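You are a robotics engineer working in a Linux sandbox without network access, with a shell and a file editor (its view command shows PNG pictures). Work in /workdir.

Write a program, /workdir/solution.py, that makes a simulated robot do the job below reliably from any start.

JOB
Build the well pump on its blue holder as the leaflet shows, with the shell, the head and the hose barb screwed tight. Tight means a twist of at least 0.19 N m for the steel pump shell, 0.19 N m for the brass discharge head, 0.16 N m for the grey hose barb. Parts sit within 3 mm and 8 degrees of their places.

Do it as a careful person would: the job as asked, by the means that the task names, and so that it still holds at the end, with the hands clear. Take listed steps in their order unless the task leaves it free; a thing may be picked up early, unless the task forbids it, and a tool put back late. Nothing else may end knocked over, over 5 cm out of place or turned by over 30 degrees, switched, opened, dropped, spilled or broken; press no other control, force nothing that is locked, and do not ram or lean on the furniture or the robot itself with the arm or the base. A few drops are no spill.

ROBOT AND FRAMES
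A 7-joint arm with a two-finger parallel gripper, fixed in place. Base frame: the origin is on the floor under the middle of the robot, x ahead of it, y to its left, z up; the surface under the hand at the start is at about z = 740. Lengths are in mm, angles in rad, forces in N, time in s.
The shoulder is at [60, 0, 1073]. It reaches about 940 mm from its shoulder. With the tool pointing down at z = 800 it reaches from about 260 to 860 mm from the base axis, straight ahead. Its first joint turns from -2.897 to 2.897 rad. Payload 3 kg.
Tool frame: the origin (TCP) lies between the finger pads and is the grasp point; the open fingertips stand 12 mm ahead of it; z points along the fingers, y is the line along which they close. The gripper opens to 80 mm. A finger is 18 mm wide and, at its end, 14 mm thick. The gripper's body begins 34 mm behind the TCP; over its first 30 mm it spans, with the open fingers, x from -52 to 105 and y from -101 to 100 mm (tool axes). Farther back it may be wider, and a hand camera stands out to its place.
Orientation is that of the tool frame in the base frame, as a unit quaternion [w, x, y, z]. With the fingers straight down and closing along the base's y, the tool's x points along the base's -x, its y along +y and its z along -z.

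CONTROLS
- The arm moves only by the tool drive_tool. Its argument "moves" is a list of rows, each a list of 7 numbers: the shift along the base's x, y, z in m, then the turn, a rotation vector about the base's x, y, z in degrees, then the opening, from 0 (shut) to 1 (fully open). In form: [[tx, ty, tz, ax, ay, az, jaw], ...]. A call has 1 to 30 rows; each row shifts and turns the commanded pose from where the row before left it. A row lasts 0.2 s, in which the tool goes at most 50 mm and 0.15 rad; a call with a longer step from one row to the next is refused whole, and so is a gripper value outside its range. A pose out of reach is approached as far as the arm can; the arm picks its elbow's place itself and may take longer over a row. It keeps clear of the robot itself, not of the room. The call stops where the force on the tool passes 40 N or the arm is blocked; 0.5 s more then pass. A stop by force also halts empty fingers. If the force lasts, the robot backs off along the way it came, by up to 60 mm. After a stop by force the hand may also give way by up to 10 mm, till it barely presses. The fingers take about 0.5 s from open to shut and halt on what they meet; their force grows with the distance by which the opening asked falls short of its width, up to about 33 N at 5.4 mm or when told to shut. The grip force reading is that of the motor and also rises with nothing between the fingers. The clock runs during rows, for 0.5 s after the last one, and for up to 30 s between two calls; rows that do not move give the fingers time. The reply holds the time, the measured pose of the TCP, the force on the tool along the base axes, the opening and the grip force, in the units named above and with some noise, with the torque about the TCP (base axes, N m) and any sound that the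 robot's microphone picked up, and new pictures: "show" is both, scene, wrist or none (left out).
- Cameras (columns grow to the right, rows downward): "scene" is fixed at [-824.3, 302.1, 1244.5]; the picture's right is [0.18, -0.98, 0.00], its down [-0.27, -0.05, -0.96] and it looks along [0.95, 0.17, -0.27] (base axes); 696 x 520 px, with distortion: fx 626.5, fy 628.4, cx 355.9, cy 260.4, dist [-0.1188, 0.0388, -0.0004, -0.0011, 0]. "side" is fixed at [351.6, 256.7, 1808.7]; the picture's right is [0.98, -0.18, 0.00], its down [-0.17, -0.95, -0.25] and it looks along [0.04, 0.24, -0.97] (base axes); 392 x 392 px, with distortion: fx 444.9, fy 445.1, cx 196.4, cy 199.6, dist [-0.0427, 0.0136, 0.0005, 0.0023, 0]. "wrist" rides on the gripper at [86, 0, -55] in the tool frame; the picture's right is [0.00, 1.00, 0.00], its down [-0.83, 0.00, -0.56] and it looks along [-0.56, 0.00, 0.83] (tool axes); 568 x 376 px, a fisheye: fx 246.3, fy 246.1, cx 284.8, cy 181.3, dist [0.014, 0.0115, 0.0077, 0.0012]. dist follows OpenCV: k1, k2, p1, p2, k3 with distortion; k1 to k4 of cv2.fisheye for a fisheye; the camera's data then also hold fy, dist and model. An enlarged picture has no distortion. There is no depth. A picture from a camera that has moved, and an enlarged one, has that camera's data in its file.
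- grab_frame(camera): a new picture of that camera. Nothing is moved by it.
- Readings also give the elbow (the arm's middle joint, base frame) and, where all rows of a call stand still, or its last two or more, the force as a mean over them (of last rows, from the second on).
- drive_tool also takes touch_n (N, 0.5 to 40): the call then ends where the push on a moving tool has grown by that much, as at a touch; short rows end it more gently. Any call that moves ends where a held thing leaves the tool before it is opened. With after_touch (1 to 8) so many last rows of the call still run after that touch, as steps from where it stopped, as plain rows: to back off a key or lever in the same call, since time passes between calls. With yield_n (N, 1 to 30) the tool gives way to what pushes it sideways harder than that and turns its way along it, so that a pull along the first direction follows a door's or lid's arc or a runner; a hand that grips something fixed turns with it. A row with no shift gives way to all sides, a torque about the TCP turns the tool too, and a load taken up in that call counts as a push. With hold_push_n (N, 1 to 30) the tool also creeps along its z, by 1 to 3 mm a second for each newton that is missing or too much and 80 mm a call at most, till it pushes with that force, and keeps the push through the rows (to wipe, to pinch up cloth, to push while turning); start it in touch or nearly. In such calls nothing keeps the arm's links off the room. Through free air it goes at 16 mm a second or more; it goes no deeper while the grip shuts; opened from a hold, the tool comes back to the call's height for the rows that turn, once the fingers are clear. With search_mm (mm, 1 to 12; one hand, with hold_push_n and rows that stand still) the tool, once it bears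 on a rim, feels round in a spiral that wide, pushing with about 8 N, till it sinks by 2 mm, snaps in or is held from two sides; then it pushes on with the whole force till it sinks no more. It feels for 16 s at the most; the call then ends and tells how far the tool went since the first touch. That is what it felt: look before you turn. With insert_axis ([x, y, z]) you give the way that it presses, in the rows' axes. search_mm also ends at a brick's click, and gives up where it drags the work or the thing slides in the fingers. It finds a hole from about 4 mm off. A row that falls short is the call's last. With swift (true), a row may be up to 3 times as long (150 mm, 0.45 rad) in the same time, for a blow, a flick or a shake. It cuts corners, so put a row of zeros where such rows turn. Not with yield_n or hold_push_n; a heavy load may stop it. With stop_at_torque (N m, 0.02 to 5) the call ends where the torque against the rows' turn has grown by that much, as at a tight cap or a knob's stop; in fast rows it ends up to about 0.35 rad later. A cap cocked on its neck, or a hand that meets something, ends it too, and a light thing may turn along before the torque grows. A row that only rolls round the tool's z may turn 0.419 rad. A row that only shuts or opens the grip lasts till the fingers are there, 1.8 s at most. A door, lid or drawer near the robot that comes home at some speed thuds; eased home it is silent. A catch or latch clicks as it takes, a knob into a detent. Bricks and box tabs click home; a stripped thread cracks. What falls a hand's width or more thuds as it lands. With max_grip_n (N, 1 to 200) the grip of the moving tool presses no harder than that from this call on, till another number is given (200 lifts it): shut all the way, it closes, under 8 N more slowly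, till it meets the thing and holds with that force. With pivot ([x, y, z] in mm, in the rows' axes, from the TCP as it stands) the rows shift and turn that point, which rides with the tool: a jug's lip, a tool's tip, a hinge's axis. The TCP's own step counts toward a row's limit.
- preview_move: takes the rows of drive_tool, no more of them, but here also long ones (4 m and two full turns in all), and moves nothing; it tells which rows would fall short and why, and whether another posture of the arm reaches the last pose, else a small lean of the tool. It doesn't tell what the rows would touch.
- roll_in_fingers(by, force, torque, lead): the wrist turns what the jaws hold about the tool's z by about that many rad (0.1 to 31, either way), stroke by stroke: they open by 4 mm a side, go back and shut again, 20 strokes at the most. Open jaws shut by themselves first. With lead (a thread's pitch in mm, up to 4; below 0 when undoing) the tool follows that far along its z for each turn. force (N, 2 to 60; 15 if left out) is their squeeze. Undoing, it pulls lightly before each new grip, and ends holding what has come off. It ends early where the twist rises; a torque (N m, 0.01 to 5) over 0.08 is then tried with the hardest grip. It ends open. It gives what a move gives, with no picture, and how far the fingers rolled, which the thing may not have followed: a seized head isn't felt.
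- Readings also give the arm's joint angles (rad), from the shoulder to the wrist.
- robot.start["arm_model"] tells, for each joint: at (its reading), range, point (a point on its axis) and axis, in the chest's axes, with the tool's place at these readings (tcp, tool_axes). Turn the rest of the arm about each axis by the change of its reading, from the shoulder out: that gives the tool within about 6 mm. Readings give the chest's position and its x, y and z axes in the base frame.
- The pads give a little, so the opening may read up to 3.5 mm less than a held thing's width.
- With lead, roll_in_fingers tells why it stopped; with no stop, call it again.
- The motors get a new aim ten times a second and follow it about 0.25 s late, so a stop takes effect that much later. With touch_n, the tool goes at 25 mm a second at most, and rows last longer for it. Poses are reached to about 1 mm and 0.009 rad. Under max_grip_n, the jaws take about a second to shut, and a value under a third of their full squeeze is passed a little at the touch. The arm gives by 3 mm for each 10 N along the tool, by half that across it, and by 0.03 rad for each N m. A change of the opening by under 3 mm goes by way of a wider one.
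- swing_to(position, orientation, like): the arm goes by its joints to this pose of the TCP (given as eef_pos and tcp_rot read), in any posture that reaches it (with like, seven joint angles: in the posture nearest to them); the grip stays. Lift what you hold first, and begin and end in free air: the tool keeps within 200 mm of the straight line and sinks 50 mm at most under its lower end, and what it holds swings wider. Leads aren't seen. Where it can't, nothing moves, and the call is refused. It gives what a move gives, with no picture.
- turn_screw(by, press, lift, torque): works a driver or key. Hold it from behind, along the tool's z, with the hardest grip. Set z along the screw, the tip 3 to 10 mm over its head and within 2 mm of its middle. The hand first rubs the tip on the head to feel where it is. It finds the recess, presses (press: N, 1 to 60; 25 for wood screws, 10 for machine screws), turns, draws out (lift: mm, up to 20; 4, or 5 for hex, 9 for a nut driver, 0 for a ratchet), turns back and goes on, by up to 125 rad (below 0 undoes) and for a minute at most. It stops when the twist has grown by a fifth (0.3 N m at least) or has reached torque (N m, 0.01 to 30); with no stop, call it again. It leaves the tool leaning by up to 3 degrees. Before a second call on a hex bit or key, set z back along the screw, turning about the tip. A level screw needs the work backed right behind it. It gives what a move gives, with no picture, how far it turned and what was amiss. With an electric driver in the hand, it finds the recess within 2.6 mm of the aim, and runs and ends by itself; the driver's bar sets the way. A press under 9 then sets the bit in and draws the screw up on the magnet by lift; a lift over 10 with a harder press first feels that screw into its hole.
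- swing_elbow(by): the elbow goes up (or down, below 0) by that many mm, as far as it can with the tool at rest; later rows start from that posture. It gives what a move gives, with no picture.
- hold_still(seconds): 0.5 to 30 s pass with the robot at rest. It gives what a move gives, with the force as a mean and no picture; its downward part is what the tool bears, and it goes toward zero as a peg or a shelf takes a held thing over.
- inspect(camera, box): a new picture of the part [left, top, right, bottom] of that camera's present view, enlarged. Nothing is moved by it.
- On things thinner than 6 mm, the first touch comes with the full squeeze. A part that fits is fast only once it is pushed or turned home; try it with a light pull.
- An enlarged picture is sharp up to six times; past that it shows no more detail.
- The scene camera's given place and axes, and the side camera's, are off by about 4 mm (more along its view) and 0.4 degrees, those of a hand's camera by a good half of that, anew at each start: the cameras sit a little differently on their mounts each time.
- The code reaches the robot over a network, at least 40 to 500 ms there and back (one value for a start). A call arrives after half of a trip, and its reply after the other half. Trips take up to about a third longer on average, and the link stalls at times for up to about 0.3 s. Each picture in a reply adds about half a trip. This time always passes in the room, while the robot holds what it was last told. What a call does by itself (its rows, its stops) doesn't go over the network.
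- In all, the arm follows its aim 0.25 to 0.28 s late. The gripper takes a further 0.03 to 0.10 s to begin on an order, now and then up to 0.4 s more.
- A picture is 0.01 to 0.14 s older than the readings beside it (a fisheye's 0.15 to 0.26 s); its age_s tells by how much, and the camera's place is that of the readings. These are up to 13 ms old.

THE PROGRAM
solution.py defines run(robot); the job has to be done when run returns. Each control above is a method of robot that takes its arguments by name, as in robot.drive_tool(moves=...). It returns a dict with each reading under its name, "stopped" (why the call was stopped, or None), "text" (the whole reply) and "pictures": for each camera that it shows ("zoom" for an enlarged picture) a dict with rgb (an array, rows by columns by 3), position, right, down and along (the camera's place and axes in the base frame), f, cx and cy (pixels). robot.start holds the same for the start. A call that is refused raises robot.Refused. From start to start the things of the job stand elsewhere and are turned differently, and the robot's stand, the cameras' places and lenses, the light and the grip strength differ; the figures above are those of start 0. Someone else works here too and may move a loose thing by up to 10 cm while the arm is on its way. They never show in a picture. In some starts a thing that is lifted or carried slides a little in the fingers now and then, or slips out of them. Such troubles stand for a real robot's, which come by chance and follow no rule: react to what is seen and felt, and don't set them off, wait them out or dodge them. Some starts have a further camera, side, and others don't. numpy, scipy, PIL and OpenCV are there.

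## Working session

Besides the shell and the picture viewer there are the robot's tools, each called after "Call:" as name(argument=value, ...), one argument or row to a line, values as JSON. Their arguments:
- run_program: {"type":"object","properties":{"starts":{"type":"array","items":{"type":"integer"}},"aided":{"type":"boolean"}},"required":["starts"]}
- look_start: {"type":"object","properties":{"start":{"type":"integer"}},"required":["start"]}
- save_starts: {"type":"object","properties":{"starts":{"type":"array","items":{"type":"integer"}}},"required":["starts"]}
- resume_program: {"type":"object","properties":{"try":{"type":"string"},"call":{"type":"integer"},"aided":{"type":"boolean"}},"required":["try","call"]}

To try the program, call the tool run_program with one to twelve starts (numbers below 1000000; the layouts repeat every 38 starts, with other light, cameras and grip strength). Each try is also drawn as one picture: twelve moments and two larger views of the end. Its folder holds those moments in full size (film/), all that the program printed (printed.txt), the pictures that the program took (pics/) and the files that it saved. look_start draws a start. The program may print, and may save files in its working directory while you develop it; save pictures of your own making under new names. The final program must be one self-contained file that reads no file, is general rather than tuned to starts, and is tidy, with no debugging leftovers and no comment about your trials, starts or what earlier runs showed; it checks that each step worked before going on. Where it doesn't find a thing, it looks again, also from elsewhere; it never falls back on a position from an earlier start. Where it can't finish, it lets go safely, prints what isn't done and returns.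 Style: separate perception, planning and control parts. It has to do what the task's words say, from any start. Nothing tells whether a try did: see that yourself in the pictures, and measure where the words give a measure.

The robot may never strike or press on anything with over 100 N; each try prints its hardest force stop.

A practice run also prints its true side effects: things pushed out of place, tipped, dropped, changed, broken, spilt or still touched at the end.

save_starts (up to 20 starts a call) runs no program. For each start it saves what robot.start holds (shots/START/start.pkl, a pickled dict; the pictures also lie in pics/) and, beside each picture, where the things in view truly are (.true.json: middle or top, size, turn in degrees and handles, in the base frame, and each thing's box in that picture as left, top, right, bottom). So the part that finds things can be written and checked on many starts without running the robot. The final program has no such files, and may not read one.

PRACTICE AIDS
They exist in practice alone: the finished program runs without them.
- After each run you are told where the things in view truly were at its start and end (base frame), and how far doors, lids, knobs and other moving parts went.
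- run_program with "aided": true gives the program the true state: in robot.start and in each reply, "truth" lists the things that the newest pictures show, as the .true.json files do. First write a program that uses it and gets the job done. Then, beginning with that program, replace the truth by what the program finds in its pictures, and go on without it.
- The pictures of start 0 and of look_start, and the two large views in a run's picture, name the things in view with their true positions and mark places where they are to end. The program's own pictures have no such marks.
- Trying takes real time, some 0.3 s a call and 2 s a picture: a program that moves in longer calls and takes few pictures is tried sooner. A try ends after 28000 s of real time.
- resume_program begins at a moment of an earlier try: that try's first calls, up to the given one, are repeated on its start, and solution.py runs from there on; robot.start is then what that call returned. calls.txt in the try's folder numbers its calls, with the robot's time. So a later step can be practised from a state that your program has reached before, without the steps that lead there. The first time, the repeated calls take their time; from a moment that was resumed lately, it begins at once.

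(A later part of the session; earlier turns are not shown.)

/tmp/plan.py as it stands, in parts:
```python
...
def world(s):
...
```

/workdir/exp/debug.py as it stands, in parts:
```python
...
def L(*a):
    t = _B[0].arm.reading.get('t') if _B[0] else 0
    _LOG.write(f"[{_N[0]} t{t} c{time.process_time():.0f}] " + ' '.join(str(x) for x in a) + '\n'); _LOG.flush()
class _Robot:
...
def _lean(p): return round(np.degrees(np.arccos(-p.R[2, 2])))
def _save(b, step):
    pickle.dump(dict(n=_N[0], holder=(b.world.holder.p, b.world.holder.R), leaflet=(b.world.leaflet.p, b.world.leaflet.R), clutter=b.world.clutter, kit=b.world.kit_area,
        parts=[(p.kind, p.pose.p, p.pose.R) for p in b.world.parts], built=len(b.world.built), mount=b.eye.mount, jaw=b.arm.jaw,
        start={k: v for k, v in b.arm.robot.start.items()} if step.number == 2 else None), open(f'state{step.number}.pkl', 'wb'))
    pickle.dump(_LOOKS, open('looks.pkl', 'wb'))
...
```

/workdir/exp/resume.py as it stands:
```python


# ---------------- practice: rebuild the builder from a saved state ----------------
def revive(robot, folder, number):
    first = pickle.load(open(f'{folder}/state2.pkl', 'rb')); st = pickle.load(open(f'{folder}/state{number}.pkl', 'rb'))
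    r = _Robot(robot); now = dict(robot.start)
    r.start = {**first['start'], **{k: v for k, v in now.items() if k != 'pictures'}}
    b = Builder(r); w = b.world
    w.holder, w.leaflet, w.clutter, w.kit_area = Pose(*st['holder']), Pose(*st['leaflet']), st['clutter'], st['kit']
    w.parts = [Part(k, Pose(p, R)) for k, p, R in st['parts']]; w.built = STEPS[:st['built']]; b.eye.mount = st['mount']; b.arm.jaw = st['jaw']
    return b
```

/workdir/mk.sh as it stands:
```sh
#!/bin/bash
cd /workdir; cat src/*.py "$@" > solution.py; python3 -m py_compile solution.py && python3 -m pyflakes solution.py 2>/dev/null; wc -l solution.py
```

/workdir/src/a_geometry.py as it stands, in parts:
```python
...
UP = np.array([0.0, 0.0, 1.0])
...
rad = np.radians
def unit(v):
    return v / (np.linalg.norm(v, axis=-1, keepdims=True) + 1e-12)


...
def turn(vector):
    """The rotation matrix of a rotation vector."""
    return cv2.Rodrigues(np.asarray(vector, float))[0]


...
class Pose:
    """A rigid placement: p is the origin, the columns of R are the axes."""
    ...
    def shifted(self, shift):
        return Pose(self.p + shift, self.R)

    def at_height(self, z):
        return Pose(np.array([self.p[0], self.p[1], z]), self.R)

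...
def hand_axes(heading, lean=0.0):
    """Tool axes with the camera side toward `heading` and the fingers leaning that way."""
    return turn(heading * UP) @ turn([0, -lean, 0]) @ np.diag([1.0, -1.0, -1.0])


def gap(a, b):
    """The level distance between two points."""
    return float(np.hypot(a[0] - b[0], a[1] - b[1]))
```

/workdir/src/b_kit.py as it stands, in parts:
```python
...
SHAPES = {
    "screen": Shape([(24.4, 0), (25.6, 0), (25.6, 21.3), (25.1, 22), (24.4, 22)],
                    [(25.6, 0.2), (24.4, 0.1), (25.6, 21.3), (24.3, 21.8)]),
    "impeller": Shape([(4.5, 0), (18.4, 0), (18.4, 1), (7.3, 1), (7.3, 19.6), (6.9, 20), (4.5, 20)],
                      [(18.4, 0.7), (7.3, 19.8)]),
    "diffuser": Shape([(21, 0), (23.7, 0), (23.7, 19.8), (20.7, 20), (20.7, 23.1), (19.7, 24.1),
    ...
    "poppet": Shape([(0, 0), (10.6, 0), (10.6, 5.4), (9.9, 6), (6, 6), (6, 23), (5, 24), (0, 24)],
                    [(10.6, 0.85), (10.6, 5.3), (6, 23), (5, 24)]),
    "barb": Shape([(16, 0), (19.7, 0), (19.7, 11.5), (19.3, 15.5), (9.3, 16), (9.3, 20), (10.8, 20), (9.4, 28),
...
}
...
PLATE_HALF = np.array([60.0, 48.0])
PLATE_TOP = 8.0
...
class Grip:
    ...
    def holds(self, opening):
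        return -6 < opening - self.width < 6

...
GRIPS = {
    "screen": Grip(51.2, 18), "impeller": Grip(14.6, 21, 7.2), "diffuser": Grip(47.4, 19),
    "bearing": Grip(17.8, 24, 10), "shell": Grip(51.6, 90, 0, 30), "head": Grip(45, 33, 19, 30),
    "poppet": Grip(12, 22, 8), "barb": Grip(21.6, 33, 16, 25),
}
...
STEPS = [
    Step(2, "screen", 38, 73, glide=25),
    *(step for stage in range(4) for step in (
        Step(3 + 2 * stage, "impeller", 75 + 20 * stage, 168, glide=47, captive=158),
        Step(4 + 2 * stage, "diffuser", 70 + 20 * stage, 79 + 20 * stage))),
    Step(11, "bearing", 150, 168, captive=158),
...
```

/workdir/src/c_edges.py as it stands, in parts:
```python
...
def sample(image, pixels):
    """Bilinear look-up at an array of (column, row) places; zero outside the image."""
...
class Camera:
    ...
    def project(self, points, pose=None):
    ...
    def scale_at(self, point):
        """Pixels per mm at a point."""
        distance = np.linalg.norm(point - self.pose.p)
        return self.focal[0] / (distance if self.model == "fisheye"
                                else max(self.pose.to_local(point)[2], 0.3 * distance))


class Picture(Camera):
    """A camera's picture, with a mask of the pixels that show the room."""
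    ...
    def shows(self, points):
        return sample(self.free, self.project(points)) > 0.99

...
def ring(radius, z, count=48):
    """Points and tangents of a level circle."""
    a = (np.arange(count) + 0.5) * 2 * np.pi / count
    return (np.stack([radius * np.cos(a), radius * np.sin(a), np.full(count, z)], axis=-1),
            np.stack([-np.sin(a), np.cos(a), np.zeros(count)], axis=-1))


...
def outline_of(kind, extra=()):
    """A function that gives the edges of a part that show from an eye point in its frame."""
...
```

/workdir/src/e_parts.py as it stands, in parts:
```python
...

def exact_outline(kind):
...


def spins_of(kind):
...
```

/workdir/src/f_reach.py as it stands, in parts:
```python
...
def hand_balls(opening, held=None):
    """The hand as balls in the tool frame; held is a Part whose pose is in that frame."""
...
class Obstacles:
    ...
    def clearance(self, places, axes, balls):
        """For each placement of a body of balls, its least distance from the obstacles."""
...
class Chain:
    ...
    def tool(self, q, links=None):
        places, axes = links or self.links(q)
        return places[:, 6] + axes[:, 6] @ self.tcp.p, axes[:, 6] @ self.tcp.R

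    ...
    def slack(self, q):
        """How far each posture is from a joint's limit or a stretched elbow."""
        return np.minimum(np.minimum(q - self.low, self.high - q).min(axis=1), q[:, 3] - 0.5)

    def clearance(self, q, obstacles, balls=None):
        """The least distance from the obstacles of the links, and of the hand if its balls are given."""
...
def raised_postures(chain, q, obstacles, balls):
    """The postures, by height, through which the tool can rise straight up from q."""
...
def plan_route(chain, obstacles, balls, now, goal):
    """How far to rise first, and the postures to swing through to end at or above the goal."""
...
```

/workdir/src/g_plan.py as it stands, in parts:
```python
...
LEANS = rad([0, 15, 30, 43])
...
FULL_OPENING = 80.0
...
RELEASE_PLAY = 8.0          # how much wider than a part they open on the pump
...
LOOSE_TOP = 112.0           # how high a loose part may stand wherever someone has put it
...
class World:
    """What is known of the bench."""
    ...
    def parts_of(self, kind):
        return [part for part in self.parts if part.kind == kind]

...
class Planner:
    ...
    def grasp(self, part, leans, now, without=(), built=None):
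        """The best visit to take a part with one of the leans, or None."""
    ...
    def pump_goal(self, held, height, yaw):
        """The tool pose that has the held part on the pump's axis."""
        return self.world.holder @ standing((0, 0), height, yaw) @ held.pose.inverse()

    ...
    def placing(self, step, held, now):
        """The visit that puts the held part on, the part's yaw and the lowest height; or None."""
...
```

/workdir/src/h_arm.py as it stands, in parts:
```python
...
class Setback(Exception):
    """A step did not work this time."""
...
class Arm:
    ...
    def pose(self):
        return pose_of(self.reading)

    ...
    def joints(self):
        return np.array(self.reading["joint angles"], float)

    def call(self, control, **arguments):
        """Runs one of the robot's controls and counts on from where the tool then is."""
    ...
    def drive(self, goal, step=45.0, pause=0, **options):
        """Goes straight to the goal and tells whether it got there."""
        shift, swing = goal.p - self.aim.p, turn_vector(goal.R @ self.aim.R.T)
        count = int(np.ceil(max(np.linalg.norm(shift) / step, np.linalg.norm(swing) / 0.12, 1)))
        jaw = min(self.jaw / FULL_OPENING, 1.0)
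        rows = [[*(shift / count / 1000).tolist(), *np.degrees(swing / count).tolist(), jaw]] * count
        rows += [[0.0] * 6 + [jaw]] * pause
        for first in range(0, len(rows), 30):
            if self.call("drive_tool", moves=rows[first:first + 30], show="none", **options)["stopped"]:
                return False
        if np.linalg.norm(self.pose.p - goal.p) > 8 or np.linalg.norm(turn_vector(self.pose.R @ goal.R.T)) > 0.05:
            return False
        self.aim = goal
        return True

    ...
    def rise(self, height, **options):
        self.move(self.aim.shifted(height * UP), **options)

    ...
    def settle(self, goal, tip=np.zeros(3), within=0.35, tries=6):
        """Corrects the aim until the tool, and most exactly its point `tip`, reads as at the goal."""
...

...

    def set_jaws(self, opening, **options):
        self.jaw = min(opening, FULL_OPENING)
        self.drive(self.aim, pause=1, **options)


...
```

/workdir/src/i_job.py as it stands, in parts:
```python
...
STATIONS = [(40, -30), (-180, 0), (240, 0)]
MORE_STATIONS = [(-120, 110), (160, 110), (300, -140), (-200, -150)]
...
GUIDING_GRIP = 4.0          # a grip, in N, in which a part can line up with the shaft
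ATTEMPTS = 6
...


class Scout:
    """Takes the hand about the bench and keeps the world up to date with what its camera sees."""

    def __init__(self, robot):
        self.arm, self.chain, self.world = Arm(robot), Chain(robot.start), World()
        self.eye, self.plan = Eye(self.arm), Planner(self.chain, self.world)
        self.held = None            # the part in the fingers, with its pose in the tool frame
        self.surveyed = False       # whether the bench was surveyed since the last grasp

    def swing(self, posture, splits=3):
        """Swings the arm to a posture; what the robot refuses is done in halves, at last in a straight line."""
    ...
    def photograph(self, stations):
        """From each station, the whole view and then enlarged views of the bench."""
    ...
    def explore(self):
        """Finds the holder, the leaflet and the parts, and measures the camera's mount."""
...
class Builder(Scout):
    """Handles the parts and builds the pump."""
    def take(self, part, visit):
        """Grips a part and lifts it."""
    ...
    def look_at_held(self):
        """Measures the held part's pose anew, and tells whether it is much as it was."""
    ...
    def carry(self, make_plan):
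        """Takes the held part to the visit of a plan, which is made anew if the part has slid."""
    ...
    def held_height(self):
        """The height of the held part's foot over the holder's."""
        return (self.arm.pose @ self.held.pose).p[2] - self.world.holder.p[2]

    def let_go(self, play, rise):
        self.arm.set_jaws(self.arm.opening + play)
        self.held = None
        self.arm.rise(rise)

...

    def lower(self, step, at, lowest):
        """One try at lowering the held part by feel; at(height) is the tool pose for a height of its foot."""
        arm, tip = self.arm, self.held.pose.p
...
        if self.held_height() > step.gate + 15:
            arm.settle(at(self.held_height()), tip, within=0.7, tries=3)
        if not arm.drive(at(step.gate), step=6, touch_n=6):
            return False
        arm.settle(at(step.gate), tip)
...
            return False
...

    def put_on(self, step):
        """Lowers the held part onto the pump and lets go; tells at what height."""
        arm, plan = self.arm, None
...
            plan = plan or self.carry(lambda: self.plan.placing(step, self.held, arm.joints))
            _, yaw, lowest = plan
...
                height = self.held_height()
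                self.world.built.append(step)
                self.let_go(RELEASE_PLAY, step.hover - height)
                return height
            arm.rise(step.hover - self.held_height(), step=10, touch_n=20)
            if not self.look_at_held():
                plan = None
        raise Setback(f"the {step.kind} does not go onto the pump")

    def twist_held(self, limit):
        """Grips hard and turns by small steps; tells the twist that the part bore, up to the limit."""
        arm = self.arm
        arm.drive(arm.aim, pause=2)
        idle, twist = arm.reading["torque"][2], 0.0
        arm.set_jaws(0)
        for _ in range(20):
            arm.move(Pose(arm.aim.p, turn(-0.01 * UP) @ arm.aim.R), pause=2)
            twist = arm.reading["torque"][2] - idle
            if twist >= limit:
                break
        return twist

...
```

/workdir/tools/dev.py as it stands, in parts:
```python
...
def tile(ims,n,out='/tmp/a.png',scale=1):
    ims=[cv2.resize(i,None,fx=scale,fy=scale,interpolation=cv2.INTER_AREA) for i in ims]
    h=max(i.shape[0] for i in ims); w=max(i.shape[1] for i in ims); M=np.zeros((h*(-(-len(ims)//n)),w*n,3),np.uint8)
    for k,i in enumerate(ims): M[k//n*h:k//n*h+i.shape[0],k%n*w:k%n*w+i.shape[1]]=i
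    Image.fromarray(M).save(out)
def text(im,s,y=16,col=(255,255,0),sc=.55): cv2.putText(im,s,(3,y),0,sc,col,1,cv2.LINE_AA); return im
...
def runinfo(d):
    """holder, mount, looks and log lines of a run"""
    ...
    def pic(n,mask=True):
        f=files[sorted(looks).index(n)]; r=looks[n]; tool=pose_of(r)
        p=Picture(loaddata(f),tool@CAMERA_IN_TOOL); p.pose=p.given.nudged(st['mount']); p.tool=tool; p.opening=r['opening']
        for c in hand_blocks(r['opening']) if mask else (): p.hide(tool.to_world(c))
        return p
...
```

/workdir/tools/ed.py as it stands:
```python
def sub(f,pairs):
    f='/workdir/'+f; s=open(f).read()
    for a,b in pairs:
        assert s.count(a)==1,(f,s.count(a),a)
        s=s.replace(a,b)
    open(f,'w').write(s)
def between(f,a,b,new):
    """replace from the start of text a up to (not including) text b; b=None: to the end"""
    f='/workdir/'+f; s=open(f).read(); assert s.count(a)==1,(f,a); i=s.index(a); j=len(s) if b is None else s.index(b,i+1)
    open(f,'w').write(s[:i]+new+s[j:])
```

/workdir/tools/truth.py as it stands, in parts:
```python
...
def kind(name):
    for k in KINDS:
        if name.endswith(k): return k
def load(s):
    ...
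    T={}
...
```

```bash
cd /workdir; python3 - <<'E'
exec(open('/workdir/tools/ed.py').read())
sub('src/e_parts.py',[('''def exact_outline(kind):
    if kind == "impeller":
        return impeller_outline
    return outline_of(kind, [ring(*SHAPES[kind].section[0], 64)] if kind == "shell" else [])
''','''def exact_outline(kind):
    """A part's outline with the edges that show only from near by."""
    return impeller_outline if kind == "impeller" else outline_of(kind, [ring(*rim) for rim in FINE_RIMS.get(kind, ())])
''')])
sub('src/b_kit.py',[("PLATE_HALF =",'FINE_RIMS = {"shell": [(24.6, 0)], "poppet": [(10.6, 2.15), (10.6, 3.75), (9.9, 6)]}\nPLATE_HALF ='),
("[(10.6, 0.5), (10.6, 5.4), (6, 23), (5, 24)]","[(10.6, 0.85), (10.6, 5.3), (6, 23), (5, 24)]")])
sub('src/h_arm.py',[('''    def set_jaws(''','''    def feel_in(self):
        """Feels round with the shut hand's part, which bears on a rim, until it sinks."""
        self.call("drive_tool", moves=[[0.0] * 7] * 3, show="none", hold_push_n=8, search_mm=4, insert_axis=[0, 0, -1])

    def set_jaws('''),
('''        if not {"hold_push_n", "yield_n"} & set(options):
            self.aim = goal
''','''        self.aim = goal
''')])
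between('src/i_job.py','# For each try at putting','\n\nclass Scout','''ENTRY_SPINS = rad([0, 0, 8, -8, 20, -20, 30])      # how far an impeller is turned for each try at the shaft
''')
between('src/i_job.py','    def lower(','    def twist_held','''    def lower(self, step, at, lowest):
        """One try at lowering the held part by feel; at(height) is the tool pose for a height of its foot."""
        arm, tip = self.arm, self.held.pose.p
        bottom, entered = at(lowest - 3 * (lowest < step.rest + 1)), max(step.captive, lowest + 2.5)
        guided = at(step.captive - 2) if step.captive else bottom
        if self.held_height() > step.gate + 15:
            arm.settle(at(self.held_height()), tip, within=0.7, tries=3)
        if not arm.drive(at(step.gate), step=6, touch_n=6):
            return False
        arm.settle(at(step.gate), tip)
        arm.drive(guided, step=2.5, touch_n=8)
        if self.held_height() > entered and GRIPS[step.kind].holds(arm.opening):
            blocked = self.held_height()
            arm.feel_in()
            if entered < self.held_height() < blocked - 2:
                arm.drive(arm.aim.at_height(guided.p[2]), step=2.5, touch_n=8)
        if self.held_height() > entered:
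            return False
        if step.captive and arm.aim.p[2] > bottom.p[2]:
            arm.drive(arm.aim.at_height(bottom.p[2]), step=4, touch_n=8, max_grip_n=GUIDING_GRIP)
        return bool(step.captive) or GRIPS[step.kind].holds(arm.opening)

    def put_on(self, step):
        """Lowers the held part onto the pump and lets go; tells at what height."""
        arm, plan = self.arm, None
        for spin in ENTRY_SPINS if step.kind == "impeller" else np.zeros(3):
            plan = plan or self.carry(lambda: self.plan.placing(step, self.held, arm.joints))
            _, yaw, lowest = plan
            if self.lower(step, lambda z: self.plan.pump_goal(self.held, z, yaw + spin), lowest):
                height = self.held_height()
                self.world.built.append(step)
                self.let_go(RELEASE_PLAY, step.hover - height)
                return height
            arm.rise(step.hover - self.held_height(), step=10, touch_n=20)
            if not self.look_at_held():
                plan = None
        raise Setback(f"the {step.kind} does not go onto the pump")

''')
E
cat > exp/drops.py <<'E'


def run(robot):
    import json
    b = Builder(_Robot(robot)); b.explore(); arm, w = b.arm, b.world; _save(b, STEPS[0])
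    rng = np.random.default_rng(int(abs(w.parts[0].pose.p[0]) * 100)); todo = [p for p in w.parts]
    todo = sorted(todo, key=lambda p: p.kind != 'shell' and rng.random())
    seen = Counter(); drops = []
    for part in todo:
        seen[part.kind] += 1
        if seen[part.kind] > 2: continue
        try:
            b.surveyed = True
            v = b.plan.grasp(part, LEANS, arm.joints)
            if v is None: continue
            b.take(part, v); wild = rng.random() < .6
            extra = rng.uniform(0, 110) if not wild else 0
            arm.drive(arm.aim.shifted(extra * UP))
            if wild:
                R = turn(rad(rng.uniform(50, 75)) * np.cross(unit((arm.aim.p - b.chain.shoulder) * [1, 1, 0]), UP)) @ hand_axes(arm.aim.yaw)
                arm.drive(Pose(arm.aim.p + 25 * UP, R))
            drops.append((part.kind, wild, (arm.pose @ b.held.pose).p.tolist()))
            arm.set_jaws(FULL_OPENING); b.held = None; arm.drive(arm.aim, pause=4)
            arm.drive(arm.aim.at_height(960))
        except Setback as e:
            L('skip', e); b.held = None; arm.set_jaws(FULL_OPENING); arm.drive(arm.aim.at_height(960))
    n0 = _N[0]; truths = []
    f = robot.inspect
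    def spy(**k):
        r = f(**k); truths.append(r.get('truth')); return r
    robot.inspect = spy
    views = b.photograph(STATIONS + MORE_STATIONS)
    keep = [[dict(rgb=p.rgb, free=p.free > .5, p=p.pose.p, R=p.pose.R, focal=p.focal, centre=p.centre, model=p.model, dist=p.dist) for p in v] for v in views]
    pickle.dump(dict(views=keep, truths=truths, drops=drops, n=_N[0]), open('drops.pkl', 'wb')); L('END')
E
./mk.sh exp/debug.py exp/drops.py
```

```text
1961 solution.py
```

Call:
run_program(
  starts=[0,4,6,9,12,13],
  aided=true,
)

```text
start 0: the program ran to its end; ended at 360 s after 256 calls; force stops 0; side effects: wp screen on the floor; picture: runs/029_start0/film.png
truly, at the start (base frame, mm): intake screen middle [505.0, 456.0, 751.0], turned -171.0 degrees; cream impeller middle [351.0, 505.0, 750.0], turned -106.0 degrees; black diffuser middle [119.0, 549.0, 752.0], turned 6.0 degrees; cream impeller middle [434.0, 495.0, 750.0], turned 140.0 degrees; black diffuser middle [346.0, 426.0, 752.0], turned -150.0 degrees; cream impeller middle [243.0, 694.0, 750.0], turned -176.0 degrees; black diffuser middle [161.0, 707.0, 752.0], turned 1.0 degrees; cream impeller middle [200.0, 501.0, 750.0], turned -19.0 degrees; black diffuser middle [310.0, 710.0, 752.0], turned 100.0 degrees; green top bearing middle [598.0, 412.0, 750.0], turned 138.0 degrees; orange check poppet middle [195.0, 617.0, 752.0], turned -87.0 degrees; steel pump shell middle [496.0, 663.0, 794.0], turned 44.0 degrees; brass discharge head middle [585.0, 550.0, 762.0], turned -167.0 degrees; grey hose barb middle [591.0, 649.0, 762.0], turned 22.0 degrees; blue tape reel middle [-50.0, 453.0, 748.0], turned 0.0 degrees
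truly, at the end (base frame, mm): intake screen middle [388.0, -553.0, 11.0], turned -167.0 degrees; cream impeller middle [351.0, 505.0, 750.0], turned -106.0 degrees; black diffuser middle [146.0, 422.0, 752.0], turned 19.0 degrees; cream impeller middle [430.0, 412.0, 751.0], turned -48.0 degrees; black diffuser middle [346.0, 426.0, 752.0], turned -150.0 degrees; cream impeller middle [242.0, 694.0, 750.0], turned -167.0 degrees; black diffuser middle [160.0, 768.0, 752.0], turned 2.0 degrees; cream impeller middle [200.0, 501.0, 750.0], turned -19.0 degrees; black diffuser middle [310.0, 710.0, 752.0], turned 100.0 degrees; green top bearing middle [598.0, 412.0, 750.0], turned 138.0 degrees; orange check poppet middle [195.0, 616.0, 752.0], turned -87.0 degrees; steel pump shell middle [443.0, 752.0, 767.0], turned 105.0 degrees; brass discharge head middle [586.0, 550.0, 762.0], turned -167.0 degrees; grey hose barb middle [465.0, 663.0, 756.0], turned 114.0 degrees; blue tape reel middle [-50.0, 453.0, 748.0], turned 0.0 degrees; yellow gasket carton middle [-50.0, 550.0, 749.0], turned 84.0 degrees

start 4: the program ran to its end; ended at 366 s after 242 calls; force stops 0; side effects: none; picture: runs/029_start4/film.png
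truly, at the start (base frame, mm): intake screen middle [363.0, 448.0, 751.0], turned -161.0 degrees; cream impeller middle [89.0, 522.0, 750.0], turned 101.0 degrees; black diffuser middle [92.0, 670.0, 752.0], turned -153.0 degrees; cream impeller middle [269.0, 458.0, 750.0], turned -13.0 degrees; black diffuser middle [-5.0, 543.0, 752.0], turned -69.0 degrees; cream impeller middle [257.0, 725.0, 750.0], turned 158.0 degrees; black diffuser middle [0.0, 633.0, 752.0], turned 21.0 degrees; cream impeller middle [151.0, 784.0, 750.0], turned -32.0 degrees; black diffuser middle [-3.0, 716.0, 752.0], turned 59.0 degrees; green top bearing middle [300.0, 534.0, 750.0], turned 169.0 degrees; orange check poppet middle [428.0, 699.0, 752.0], turned -179.0 degrees; steel pump shell middle [406.0, 626.0, 794.0], turned 150.0 degrees; brass discharge head middle [420.0, 545.0, 762.0], turned 171.0 degrees; grey hose barb middle [334.0, 767.0, 762.0], turned 19.0 degrees
truly, at the end (base frame, mm): intake screen middle [544.0, 587.0, 751.0], turned -53.0 degrees; cream impeller middle [91.0, 521.0, 750.0], turned 101.0 degrees; black diffuser middle [91.0, 668.0, 752.0], turned -153.0 degrees; cream impeller middle [269.0, 458.0, 750.0], turned -13.0 degrees; black diffuser middle [-5.0, 543.0, 752.0], turned -69.0 degrees; cream impeller middle [257.0, 725.0, 750.0], turned 158.0 degrees; black diffuser middle [132.0, 115.0, 58.0], turned -61.0 degrees; cream impeller middle [192.0, 840.0, 750.0], turned 7.0 degrees; black diffuser middle [-3.0, 716.0, 752.0], turned 59.0 degrees; green top bearing middle [303.0, 533.0, 750.0], turned 169.0 degrees; orange check poppet middle [637.0, 1061.0, 752.0], turned -36.0 degrees; steel pump shell middle [435.0, 737.0, 767.0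], turned -164.0 degrees; brass discharge head middle [424.0, 551.0, 762.0], turned 166.0 degrees; grey hose barb middle [278.0, 776.0, 762.0], turned 12.0 degrees; blue tape reel middle [-200.0, 503.0, 748.0], turned 0.0 degrees; yellow gasket carton middle [-200.0, 600.0, 749.0], turned 84.0 degrees

start 6: the program crashed; ended at 139 s after 85 calls; force stops 0; side effects: wp shell on the floor; picture: runs/029_start6/film.png
truly, at the start (base frame, mm): intake screen middle [632.0, 279.0, 751.0], turned -61.0 degrees; cream impeller middle [311.0, 288.0, 750.0], turned -67.0 degrees; black diffuser middle [416.0, 327.0, 752.0], turned 11.0 degrees; cream impeller middle [525.0, 262.0, 750.0], turned 80.0 degrees; black diffuser middle [258.0, 386.0, 752.0], turned 101.0 degrees; cream impeller middle [350.0, 478.0, 750.0], turned -116.0 degrees; black diffuser middle [512.0, 585.0, 752.0], turned 57.0 degrees; cream impeller middle [571.0, 493.0, 750.0], turned -62.0 degrees; black diffuser middle [714.0, 379.0, 752.0], turned -114.0 degrees; green top bearing middle [574.0, 131.0, 750.0], turned -88.0 degrees; orange check poppet middle [694.0, 242.0, 752.0], turned -163.0 degrees; steel pump shell middle [449.0, 236.0, 794.0], turned -147.0 degrees; brass discharge head middle [794.0, 301.0, 762.0], turned -128.0 degrees; grey hose barb middle [462.0, 455.0, 762.0], turned 110.0 degrees
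truly, at the end (base frame, mm): intake screen middle [632.0, 279.0, 751.0], turned -61.0 degrees; cream impeller middle [-80.0, 160.0, 56.0], turned -79.0 degrees; black diffuser middle [414.0, 348.0, 752.0], turned -3.0 degrees; cream impeller middle [525.0, 262.0, 750.0], turned 80.0 degrees; black diffuser middle [258.0, 386.0, 752.0], turned 101.0 degrees; cream impeller middle [350.0, 478.0, 750.0], turned -116.0 degrees; black diffuser middle [512.0, 585.0, 752.0], turned 57.0 degrees; cream impeller middle [571.0, 493.0, 750.0], turned -62.0 degrees; black diffuser middle [714.0, 379.0, 752.0], turned -114.0 degrees; green top bearing middle [574.0, 131.0, 750.0], turned -88.0 degrees; orange check poppet middle [694.0, 242.0, 752.0], turned -163.0 degrees; steel pump shell middle [1617.0, -942.0, 27.0], turned -38.0 degrees; brass discharge head middle [794.0, 301.0, 762.0], turned -128.0 degrees; grey hose barb middle [462.0, 455.0, 762.0], turned 110.0 degrees; short copper riser middle [757.0, 38.0, 772.0], turned -45.0 degrees; short copper riser middle [796.0, 78.0, 772.0], turned -45.0 degrees
Traceback (most recent call last):
  File "solution.py", line 1959, in run
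    views = b.photograph(STATIONS + MORE_STATIONS)
  File "solution.py", line 1546, in photograph
    if self.view(holder.to_world([x, y, 0]), holder.yaw + np.pi / 2):
       ~~~~~~~~~^^^^^^^^^^^^^^^^^^^^^^^^^^^^^^^^^^^^^^^^^^^^^^^^^^^^
  File "solution.py", line 1504, in view
    self.travel(visit)
    ~~~~~~~~~~~^^^^^^^
  File "solution.py", line 1498, in travel
    raise Setback("the arm finds no free way")
<run_path>.Setback: the arm finds no free way

start 9: the program ran to its end; ended at 450 s after 247 calls; force stops 0; side effects: wp impeller0 on the floor; picture: runs/029_start9/film.png
truly, at the start (base frame, mm): intake screen middle [379.0, 379.0, 751.0], turned -157.0 degrees; cream impeller middle [386.0, 298.0, 750.0], turned 16.0 degrees; black diffuser middle [208.0, 490.0, 752.0], turned -69.0 degrees; cream impeller middle [413.0, 654.0, 750.0], turned 157.0 degrees; black diffuser middle [205.0, 393.0, 752.0], turned 55.0 degrees; cream impeller middle [502.0, 392.0, 750.0], turned -114.0 degrees; black diffuser middle [88.0, 611.0, 752.0], turned -119.0 degrees; cream impeller middle [292.0, 381.0, 750.0], turned -147.0 degrees; black diffuser middle [234.0, 673.0, 752.0], turned -57.0 degrees; green top bearing middle [507.0, 323.0, 750.0], turned -166.0 degrees; orange check poppet middle [398.0, 579.0, 752.0], turned 48.0 degrees; steel pump shell middle [669.0, 651.0, 794.0], turned 4.0 degrees; brass discharge head middle [672.0, 459.0, 762.0], turned -48.0 degrees; grey hose barb middle [510.0, 508.0, 762.0], turned -121.0 degrees
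truly, at the end (base frame, mm): intake screen middle [591.0, 387.0, 751.0], turned -157.0 degrees; cream impeller middle [249.0, 116.0, 12.0], turned 46.0 degrees; black diffuser middle [206.0, 491.0, 752.0], turned -69.0 degrees; cream impeller middle [413.0, 654.0, 750.0], turned 157.0 degrees; black diffuser middle [205.0, 393.0, 752.0], turned 55.0 degrees; cream impeller middle [515.0, 396.0, 750.0], turned -103.0 degrees; black diffuser middle [88.0, 611.0, 752.0], turned -119.0 degrees; cream impeller middle [292.0, 381.0, 750.0], turned -147.0 degrees; black diffuser middle [215.0, 595.0, 752.0], turned 28.0 degrees; green top bearing middle [555.0, 352.0, 750.0], turned -159.0 degrees; orange check poppet middle [397.0, 579.0, 752.0], turned 48.0 degrees; steel pump shell middle [633.0, 610.0, 767.0], turned -40.0 degrees; brass discharge head middle [696.0, 462.0, 764.0], turned -172.0 degrees; grey hose barb middle [490.0, 385.0, 756.0], turned -144.0 degrees; blue tape reel middle [-50.0, 353.0, 748.0], turned 0.0 degrees; yellow gasket carton middle [-50.0, 450.0, 749.0], turned 84.0 degrees

start 12: the program ran to its end; ended at 353 s after 242 calls; force stops 0; side effects: none; picture: runs/029_start12/film.png
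truly, at the start (base frame, mm): intake screen middle [458.0, 56.0, 751.0], turned 178.0 degrees; cream impeller middle [227.0, 236.0, 750.0], turned -40.0 degrees; black diffuser middle [291.0, 264.0, 752.0], turned -41.0 degrees; cream impeller middle [180.0, 330.0, 750.0], turned -55.0 degrees; black diffuser middle [330.0, 348.0, 752.0], turned -158.0 degrees; cream impeller middle [391.0, 309.0, 750.0], turned -73.0 degrees; black diffuser middle [488.0, 491.0, 752.0], turned 13.0 degrees; cream impeller middle [590.0, 393.0, 750.0], turned 17.0 degrees; black diffuser middle [437.0, 404.0, 752.0], turned 2.0 degrees; green top bearing middle [322.0, 139.0, 750.0], turned 45.0 degrees; orange check poppet middle [574.0, 210.0, 752.0], turned -148.0 degrees; steel pump shell middle [650.0, 75.0, 794.0], turned 67.0 degrees; brass discharge head middle [361.0, 209.0, 762.0], turned 74.0 degrees; grey hose barb middle [725.0, 218.0, 762.0], turned -24.0 degrees; yellow gasket carton middle [177.0, 530.0, 749.0], turned 39.0 degrees; green lubricant tin middle [243.0, 596.0, 749.0], turned -37.0 degrees
truly, at the end (base frame, mm): intake screen middle [459.0, 56.0, 751.0], turned 178.0 degrees; cream impeller middle [245.0, 284.0, 751.0], turned -178.0 degrees; black diffuser middle [291.0, 265.0, 752.0], turned -41.0 degrees; cream impeller middle [180.0, 330.0, 750.0], turned -55.0 degrees; black diffuser middle [330.0, 348.0, 752.0], turned -158.0 degrees; cream impeller middle [391.0, 309.0, 750.0], turned -73.0 degrees; black diffuser middle [522.0, 452.0, 752.0], turned 18.0 degrees; cream impeller middle [593.0, 396.0, 750.0], turned 32.0 degrees; black diffuser middle [437.0, 404.0, 752.0], turned 2.0 degrees; green top bearing middle [305.0, 116.0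, 750.0], turned 46.0 degrees; orange check poppet middle [575.0, 211.0, 752.0], turned -148.0 degrees; steel pump shell middle [761.0, 10.0, 788.0], turned 63.0 degrees; brass discharge head middle [348.0, 199.0, 764.0], turned 139.0 degrees; grey hose barb middle [725.0, 217.0, 762.0], turned -25.0 degrees; blue tape reel middle [108.0, 462.0, 748.0], turned -45.0 degrees; yellow gasket carton middle [177.0, 530.0, 749.0], turned 39.0 degrees

start 13: the program ran to its end; ended at 507 s after 255 calls; force stops 0; side effects: wp bearing on the floor; picture: runs/029_start13/film.png
truly, at the start (base frame, mm): intake screen middle [453.0, 687.0, 751.0], turned 13.0 degrees; cream impeller middle [11.0, 453.0, 750.0], turned -149.0 degrees; black diffuser middle [119.0, 375.0, 752.0], turned -93.0 degrees; cream impeller middle [330.0, 490.0, 750.0], turned -70.0 degrees; black diffuser middle [119.0, 452.0, 752.0], turned 125.0 degrees; cream impeller middle [277.0, 712.0, 750.0], turned -41.0 degrees; black diffuser middle [34.0, 533.0, 752.0], turned -80.0 degrees; cream impeller middle [93.0, 673.0, 750.0], turned -166.0 degrees; black diffuser middle [2.0, 685.0, 752.0], turned -112.0 degrees; green top bearing middle [350.0, 420.0, 750.0], turned -104.0 degrees; orange check poppet middle [99.0, 563.0, 752.0], turned -113.0 degrees; steel pump shell middle [433.0, 421.0, 794.0], turned -142.0 degrees; brass discharge head middle [367.0, 591.0, 762.0], turned -141.0 degrees; grey hose barb middle [222.0, 442.0, 762.0], turned 34.0 degrees
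truly, at the end (base frame, mm): intake screen middle [435.0, 655.0, 751.0], turned -74.0 degrees; cream impeller middle [3.0, 438.0, 750.0], turned -180.0 degrees; black diffuser middle [120.0, 375.0, 752.0], turned -93.0 degrees; cream impeller middle [303.0, 526.0, 750.0], turned 173.0 degrees; black diffuser middle [119.0, 452.0, 752.0], turned 125.0 degrees; cream impeller middle [306.0, 787.0, 760.0], turned -88.0 degrees; black diffuser middle [43.0, 478.0, 752.0], turned 111.0 degrees; cream impeller middle [93.0, 673.0, 750.0], turned -166.0 degrees; black diffuser middle [2.0, 685.0, 752.0], turned -112.0 degrees; green top bearing middle [314.0, 17.0, 10.0], turned 86.0 degrees; orange check poppet middle [100.0, 563.0, 752.0], turned -112.0 degrees; steel pump shell middle [459.0, 431.0, 794.0], turned -113.0 degrees; brass discharge head middle [364.0, 592.0, 762.0], turned -141.0 degrees; grey hose barb middle [271.0, 485.0, 762.0], turned 42.0 degrees; blue tape reel middle [-200.0, 453.0, 748.0], turned 0.0 degrees; yellow gasket carton middle [-200.0, 550.0, 749.0], turned 84.0 degrees
```

```bash
cd /workdir; tail -8 runs/029_start6/log.txt | cut -c1-230; cat >> tools/dev.py <<'E'
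def loaddrops(d):
    """world, views (lists of pictures) and true things of a drop experiment"""
    sys.path.insert(0,'/workdir/tools'); import truth
    D=pickle.load(open(f'{d}/drops.pkl','rb')); st=pickle.load(open(f'{d}/state2.pkl','rb')); w=World()
    w.holder,w.leaflet,w.clutter,w.kit_area=Pose(*st['holder']),Pose(*st['leaflet']),st['clutter'],st['kit']; views=[]
    for v in D['views']:
        views.append([])
        for x in v:
            p=Picture(dict(rgb=x['rgb'],f=x['focal'][0],fy=x['focal'][1],cx=x['centre'][0],cy=x['centre'][1],model=x['model'],dist=x['dist'],right=[1,0,0],down=[0,1,0],along=[0,0,1]),Pose(x['p'],x['R']))
            p.free=x['free'].astype(np.float32); views[-1].append(p)
    T={}
    for t in D['truths']:
        for x in (t['things'] if isinstance(t,dict) else t or []):
            k=truth.kind(x['name'])
            if k and not any(y['kind']==k and gap(y['centre'],x['centre'])<12 for y in T.values()): T[len(T)]=dict(x,kind=k)
    return w,views,list(T.values()),D['drops']
E
cat > /tmp/v.py <<'E'
exec(open('/workdir/tools/dev.py').read())
ims=[]
for s in (0,4,9,12,13):
    w,views,T,drops=loaddrops(f'/workdir/runs/029_start{s}')
    print(s,' '.join(k[:3]+'*'*wild for k,wild,_ in drops),'|',[(x['kind'],x['tilt'],x['foot_top_z'][0]) for x in T if x['tilt']>3])
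    for x in T:
        if x['tilt']>3 and x['centre'][2]>700:
            c=np.array(x['centre']); ps=[p for v in views for p in v[1:] if p.shows(c+ring(35,0,8)[0]).all()]
            if not ps: continue
            p=max(ps,key=lambda p:p.scale_at(c)); u,v=p.project(c); r=max(45,.65*SHAPES[x['kind']].height)*p.scale_at(c)
            im=cv2.warpAffine(p.rgb,np.array([[95/r,0,95-u*95/r],[0,95/r,95-v*95/r]]),(190,190),flags=cv2.INTER_CUBIC)
            ims.append(text((255*(im/255)**.75).astype(np.uint8),f"{s} {x['kind'][:4]} {x['tilt']:.0f}"))
tile(ims,6)
E
python3 /tmp/v.py
```

```text
[76 t126.3 c39] SETBACK take the arm finds no free way
[76 t126.3 c39] skip the arm finds no free way
[78 t128.5 c39]  take screen [631. 281.] [133.   7.] lean 0 head -75 cost 1.4
[79 t130.1 c39] SETBACK take the arm finds no free way
[79 t130.1 c39] skip the arm finds no free way
[81 t132.3 c40]  take poppet [694. 242.] [205.  24.] lean 0 head 180 cost 1.3
[82 t135.3 c40] SETBACK take the arm finds no free way
[82 t135.3 c40] skip the arm finds no free way
0 she* scr* bea dif pop imp imp* dif* hea bar* | [('diffuser', 180, 740.0), ('impeller', 129, 726.0), ('shell', 90, 736.0), ('barb', 107, 731.0)]
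4 she* bea imp imp* dif scr* dif* | [('shell', 90, 731.0)]
9 she* pop scr* bar* dif bea* imp* dif* | [('impeller', 126, -8.0), ('diffuser', 180, 740.0), ('shell', 90, 730.0), ('head', 102, 734.0), ('barb', 107, 725.0)]
12 she* bar imp* bea* imp scr hea* dif pop | [('impeller', 129, 726.0), ('shell', 64, 731.0), ('head', 102, 724.0)]
13 she* imp* hea imp* scr* dif* bea* pop dif | [('screen', 180, 740.0), ('impeller', 54, 740.0), ('diffuser', 180, 740.0)]
```

View /tmp/a.png

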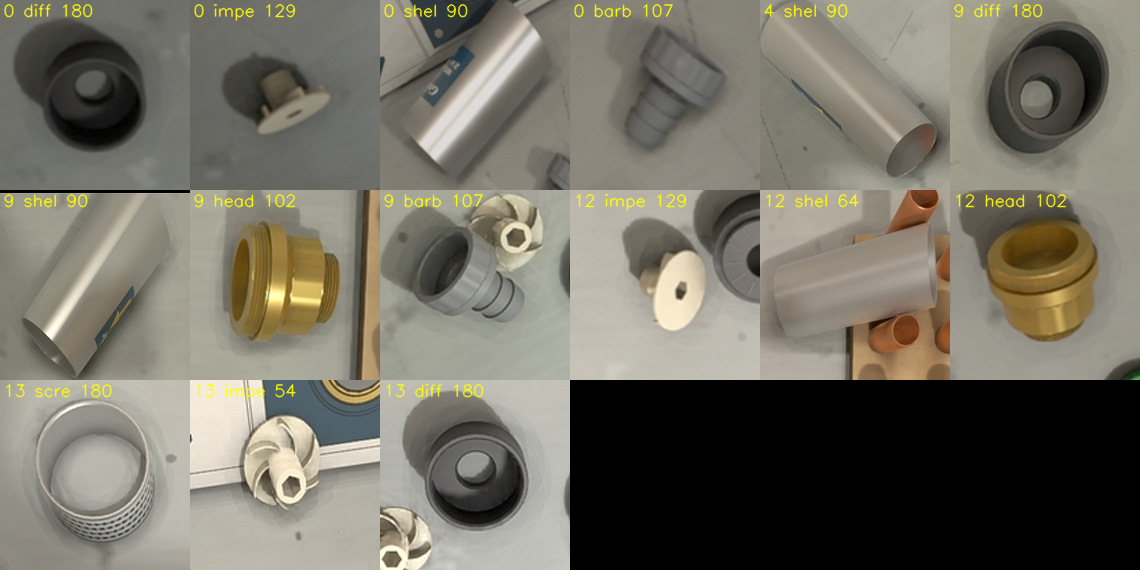

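```bash
cd /workdir; grep -n "no free way" runs/029_start6/log.txt | head -1; sed -n '/^\[5[5-9]/p;/^\[6[0-9]/p' runs/029_start6/log.txt | cut -c1-170 | head; cat > /tmp/x.py <<'E'
def run(robot):
    b = revive(robot, '/workdir/runs/029_start6', 2); arm = b.arm
    print('now', arm.pose.p, _lean(arm.pose), np.degrees(arm.pose.yaw), arm.joints, b.chain.slack(arm.joints[None]))
    obstacles, balls = b.world.obstacles(floor=LOOSE_TOP), hand_balls(arm.opening)
    print('room', b.chain.clearance(arm.joints[None], obstacles, balls), b.chain.clearance(arm.joints[None], obstacles), list(raised_postures(b.chain, arm.joints, obstacles, balls)))
    v = b.plan.grasp(b.world.parts_of('screen')[0], LEANS, arm.joints)
    print(plan_route(b.chain, obstacles, balls, arm.joints, v.posture_above), v.posture_above)
    print(b.chain.clearance(np.linspace(arm.joints, v.posture_above, 25), obstacles, balls).round())
    print(b.chain.tool(np.linspace(arm.joints, v.posture_above, 9))[0].round())
E
./mk.sh exp/debug.py exp/resume.py /tmp/x.py
cat > /tmp/v.py <<'E'
exec(open('/workdir/tools/dev.py').read())
ims=[]
for s in (3,7,15,19,31):
    d=f'/workdir/runs/025_start{s}'; H,log,pic=runinfo(d); st=pickle.load(open(d+'/state2.pkl','rb')); looks=pickle.load(open(d+'/looks.pkl','rb'))
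    c=next(p for k,p,R in st['parts'] if k=='shell'); a=np.linspace(0,2*np.pi,320); z=np.linspace(108,0,216)
    P=c+25.8*np.stack([np.cos(a),np.sin(a),0*a],-1)[None]+z[:,None,None]*UP; best=np.zeros(P.shape[:2]); im=np.zeros((*P.shape[:2],3),np.uint8)
    for n in sorted(looks)[1:24]:
        p=pic(n); f=(unit(p.pose.p-P)*np.stack([np.cos(a),np.sin(a),0*a],-1)).sum(-1)*p.shows(P)*p.scale_at(c)
        m=f>best; im[m]=sample(p.rgb,p.project(P))[m]; best=np.maximum(best,f)
    ims.append(im)
tile(ims,3)
E
python3 /tmp/v.py
```

```text
13:[58 t97.2 c35] SETBACK take the arm finds no free way
[55 t90.3 c34]     sound ['heard: thud']
[56 t91.5 c34]     sound ['heard: thud']
[57 t93.1 c34]     sound ['heard: thud']
[57 t93.9 c35]  take impeller [525. 263.] [ 71. -81.] lean 0 head -120 cost 1.2
[58 t97.2 c35] SETBACK take the arm finds no free way
[58 t97.2 c35] skip the arm finds no free way
[60 t99.4 c36]  take impeller [311. 288.] [ -98. -214.] lean 0 head -105 cost 1.5
[61 t102.8 c36] SETBACK take the arm finds no free way
[61 t102.8 c36] skip the arm finds no free way
[63 t105.2 c36]  take diffuser [511. 585.] [-167.  137.] lean 0 head -90 cost 1.3
1947 solution.py
```

Call:
resume_program(
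  try="029_start6",
  call=78,
)

```text
start 6: the program ran to its end; ended at 128 s after 0 calls; force stops 0; side effects: wp shell on the floor; picture: runs/030_start6/film.png
truly, at the start (base frame, mm): intake screen middle [632.0, 279.0, 751.0], turned -61.0 degrees; cream impeller middle [311.0, 288.0, 750.0], turned -67.0 degrees; black diffuser middle [416.0, 327.0, 752.0], turned 11.0 degrees; cream impeller middle [525.0, 262.0, 750.0], turned 80.0 degrees; black diffuser middle [258.0, 386.0, 752.0], turned 101.0 degrees; cream impeller middle [350.0, 478.0, 750.0], turned -116.0 degrees; black diffuser middle [512.0, 585.0, 752.0], turned 57.0 degrees; cream impeller middle [571.0, 493.0, 750.0], turned -62.0 degrees; black diffuser middle [714.0, 379.0, 752.0], turned -114.0 degrees; green top bearing middle [574.0, 131.0, 750.0], turned -88.0 degrees; orange check poppet middle [694.0, 242.0, 752.0], turned -163.0 degrees; steel pump shell middle [449.0, 236.0, 794.0], turned -147.0 degrees; brass discharge head middle [794.0, 301.0, 762.0], turned -128.0 degrees; grey hose barb middle [462.0, 455.0, 762.0], turned 110.0 degrees
truly, at the end (base frame, mm): intake screen middle [632.0, 279.0, 751.0], turned -61.0 degrees; cream impeller middle [-80.0, 160.0, 56.0], turned -79.0 degrees; black diffuser middle [414.0, 348.0, 752.0], turned -3.0 degrees; cream impeller middle [525.0, 262.0, 750.0], turned 80.0 degrees; black diffuser middle [258.0, 386.0, 752.0], turned 101.0 degrees; cream impeller middle [350.0, 478.0, 750.0], turned -116.0 degrees; black diffuser middle [512.0, 585.0, 752.0], turned 57.0 degrees; cream impeller middle [571.0, 493.0, 750.0], turned -62.0 degrees; black diffuser middle [714.0, 379.0, 752.0], turned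 -114.0 degrees; green top bearing middle [574.0, 131.0, 750.0], turned -88.0 degrees; orange check poppet middle [694.0, 242.0, 752.0], turned -163.0 degrees; steel pump shell middle [1617.0, -942.0, 27.0], turned -38.0 degrees; brass discharge head middle [794.0, 301.0, 762.0], turned -128.0 degrees; grey hose barb middle [462.0, 455.0, 762.0], turned 110.0 degrees; short copper riser middle [757.0, 38.0, 772.0], turned -45.0 degrees; short copper riser middle [796.0, 78.0, 772.0], turned -45.0 degrees
now [450.4 235.3 960.4] 62 135.6535356806778 [-0.66 -0.84  1.46  2.76  2.74  0.63 -0.91] [0.13]
room [-23.53] [-23.53] [0]
None [ 0.04  0.54  0.46  1.87 -0.32  0.8  -1.17]
[-24. -26. -25. -21. -14.  -4.   9.  23.  40.  40.  40.  40.  40.  40.  40.  40.  40.  40.  40.  40.  40.  40.  40.  40.  23.]
[[ 451.  235.  961.]
 [ 445.  311.  994.]
 [ 442.  360. 1029.]
 [ 451.  385. 1057.]
 [ 473.  389. 1067.]
 [ 507.  377. 1054.]
 [ 548.  354. 1017.]
 [ 591.  321.  959.]
 [ 631.  281.  888.]]
```

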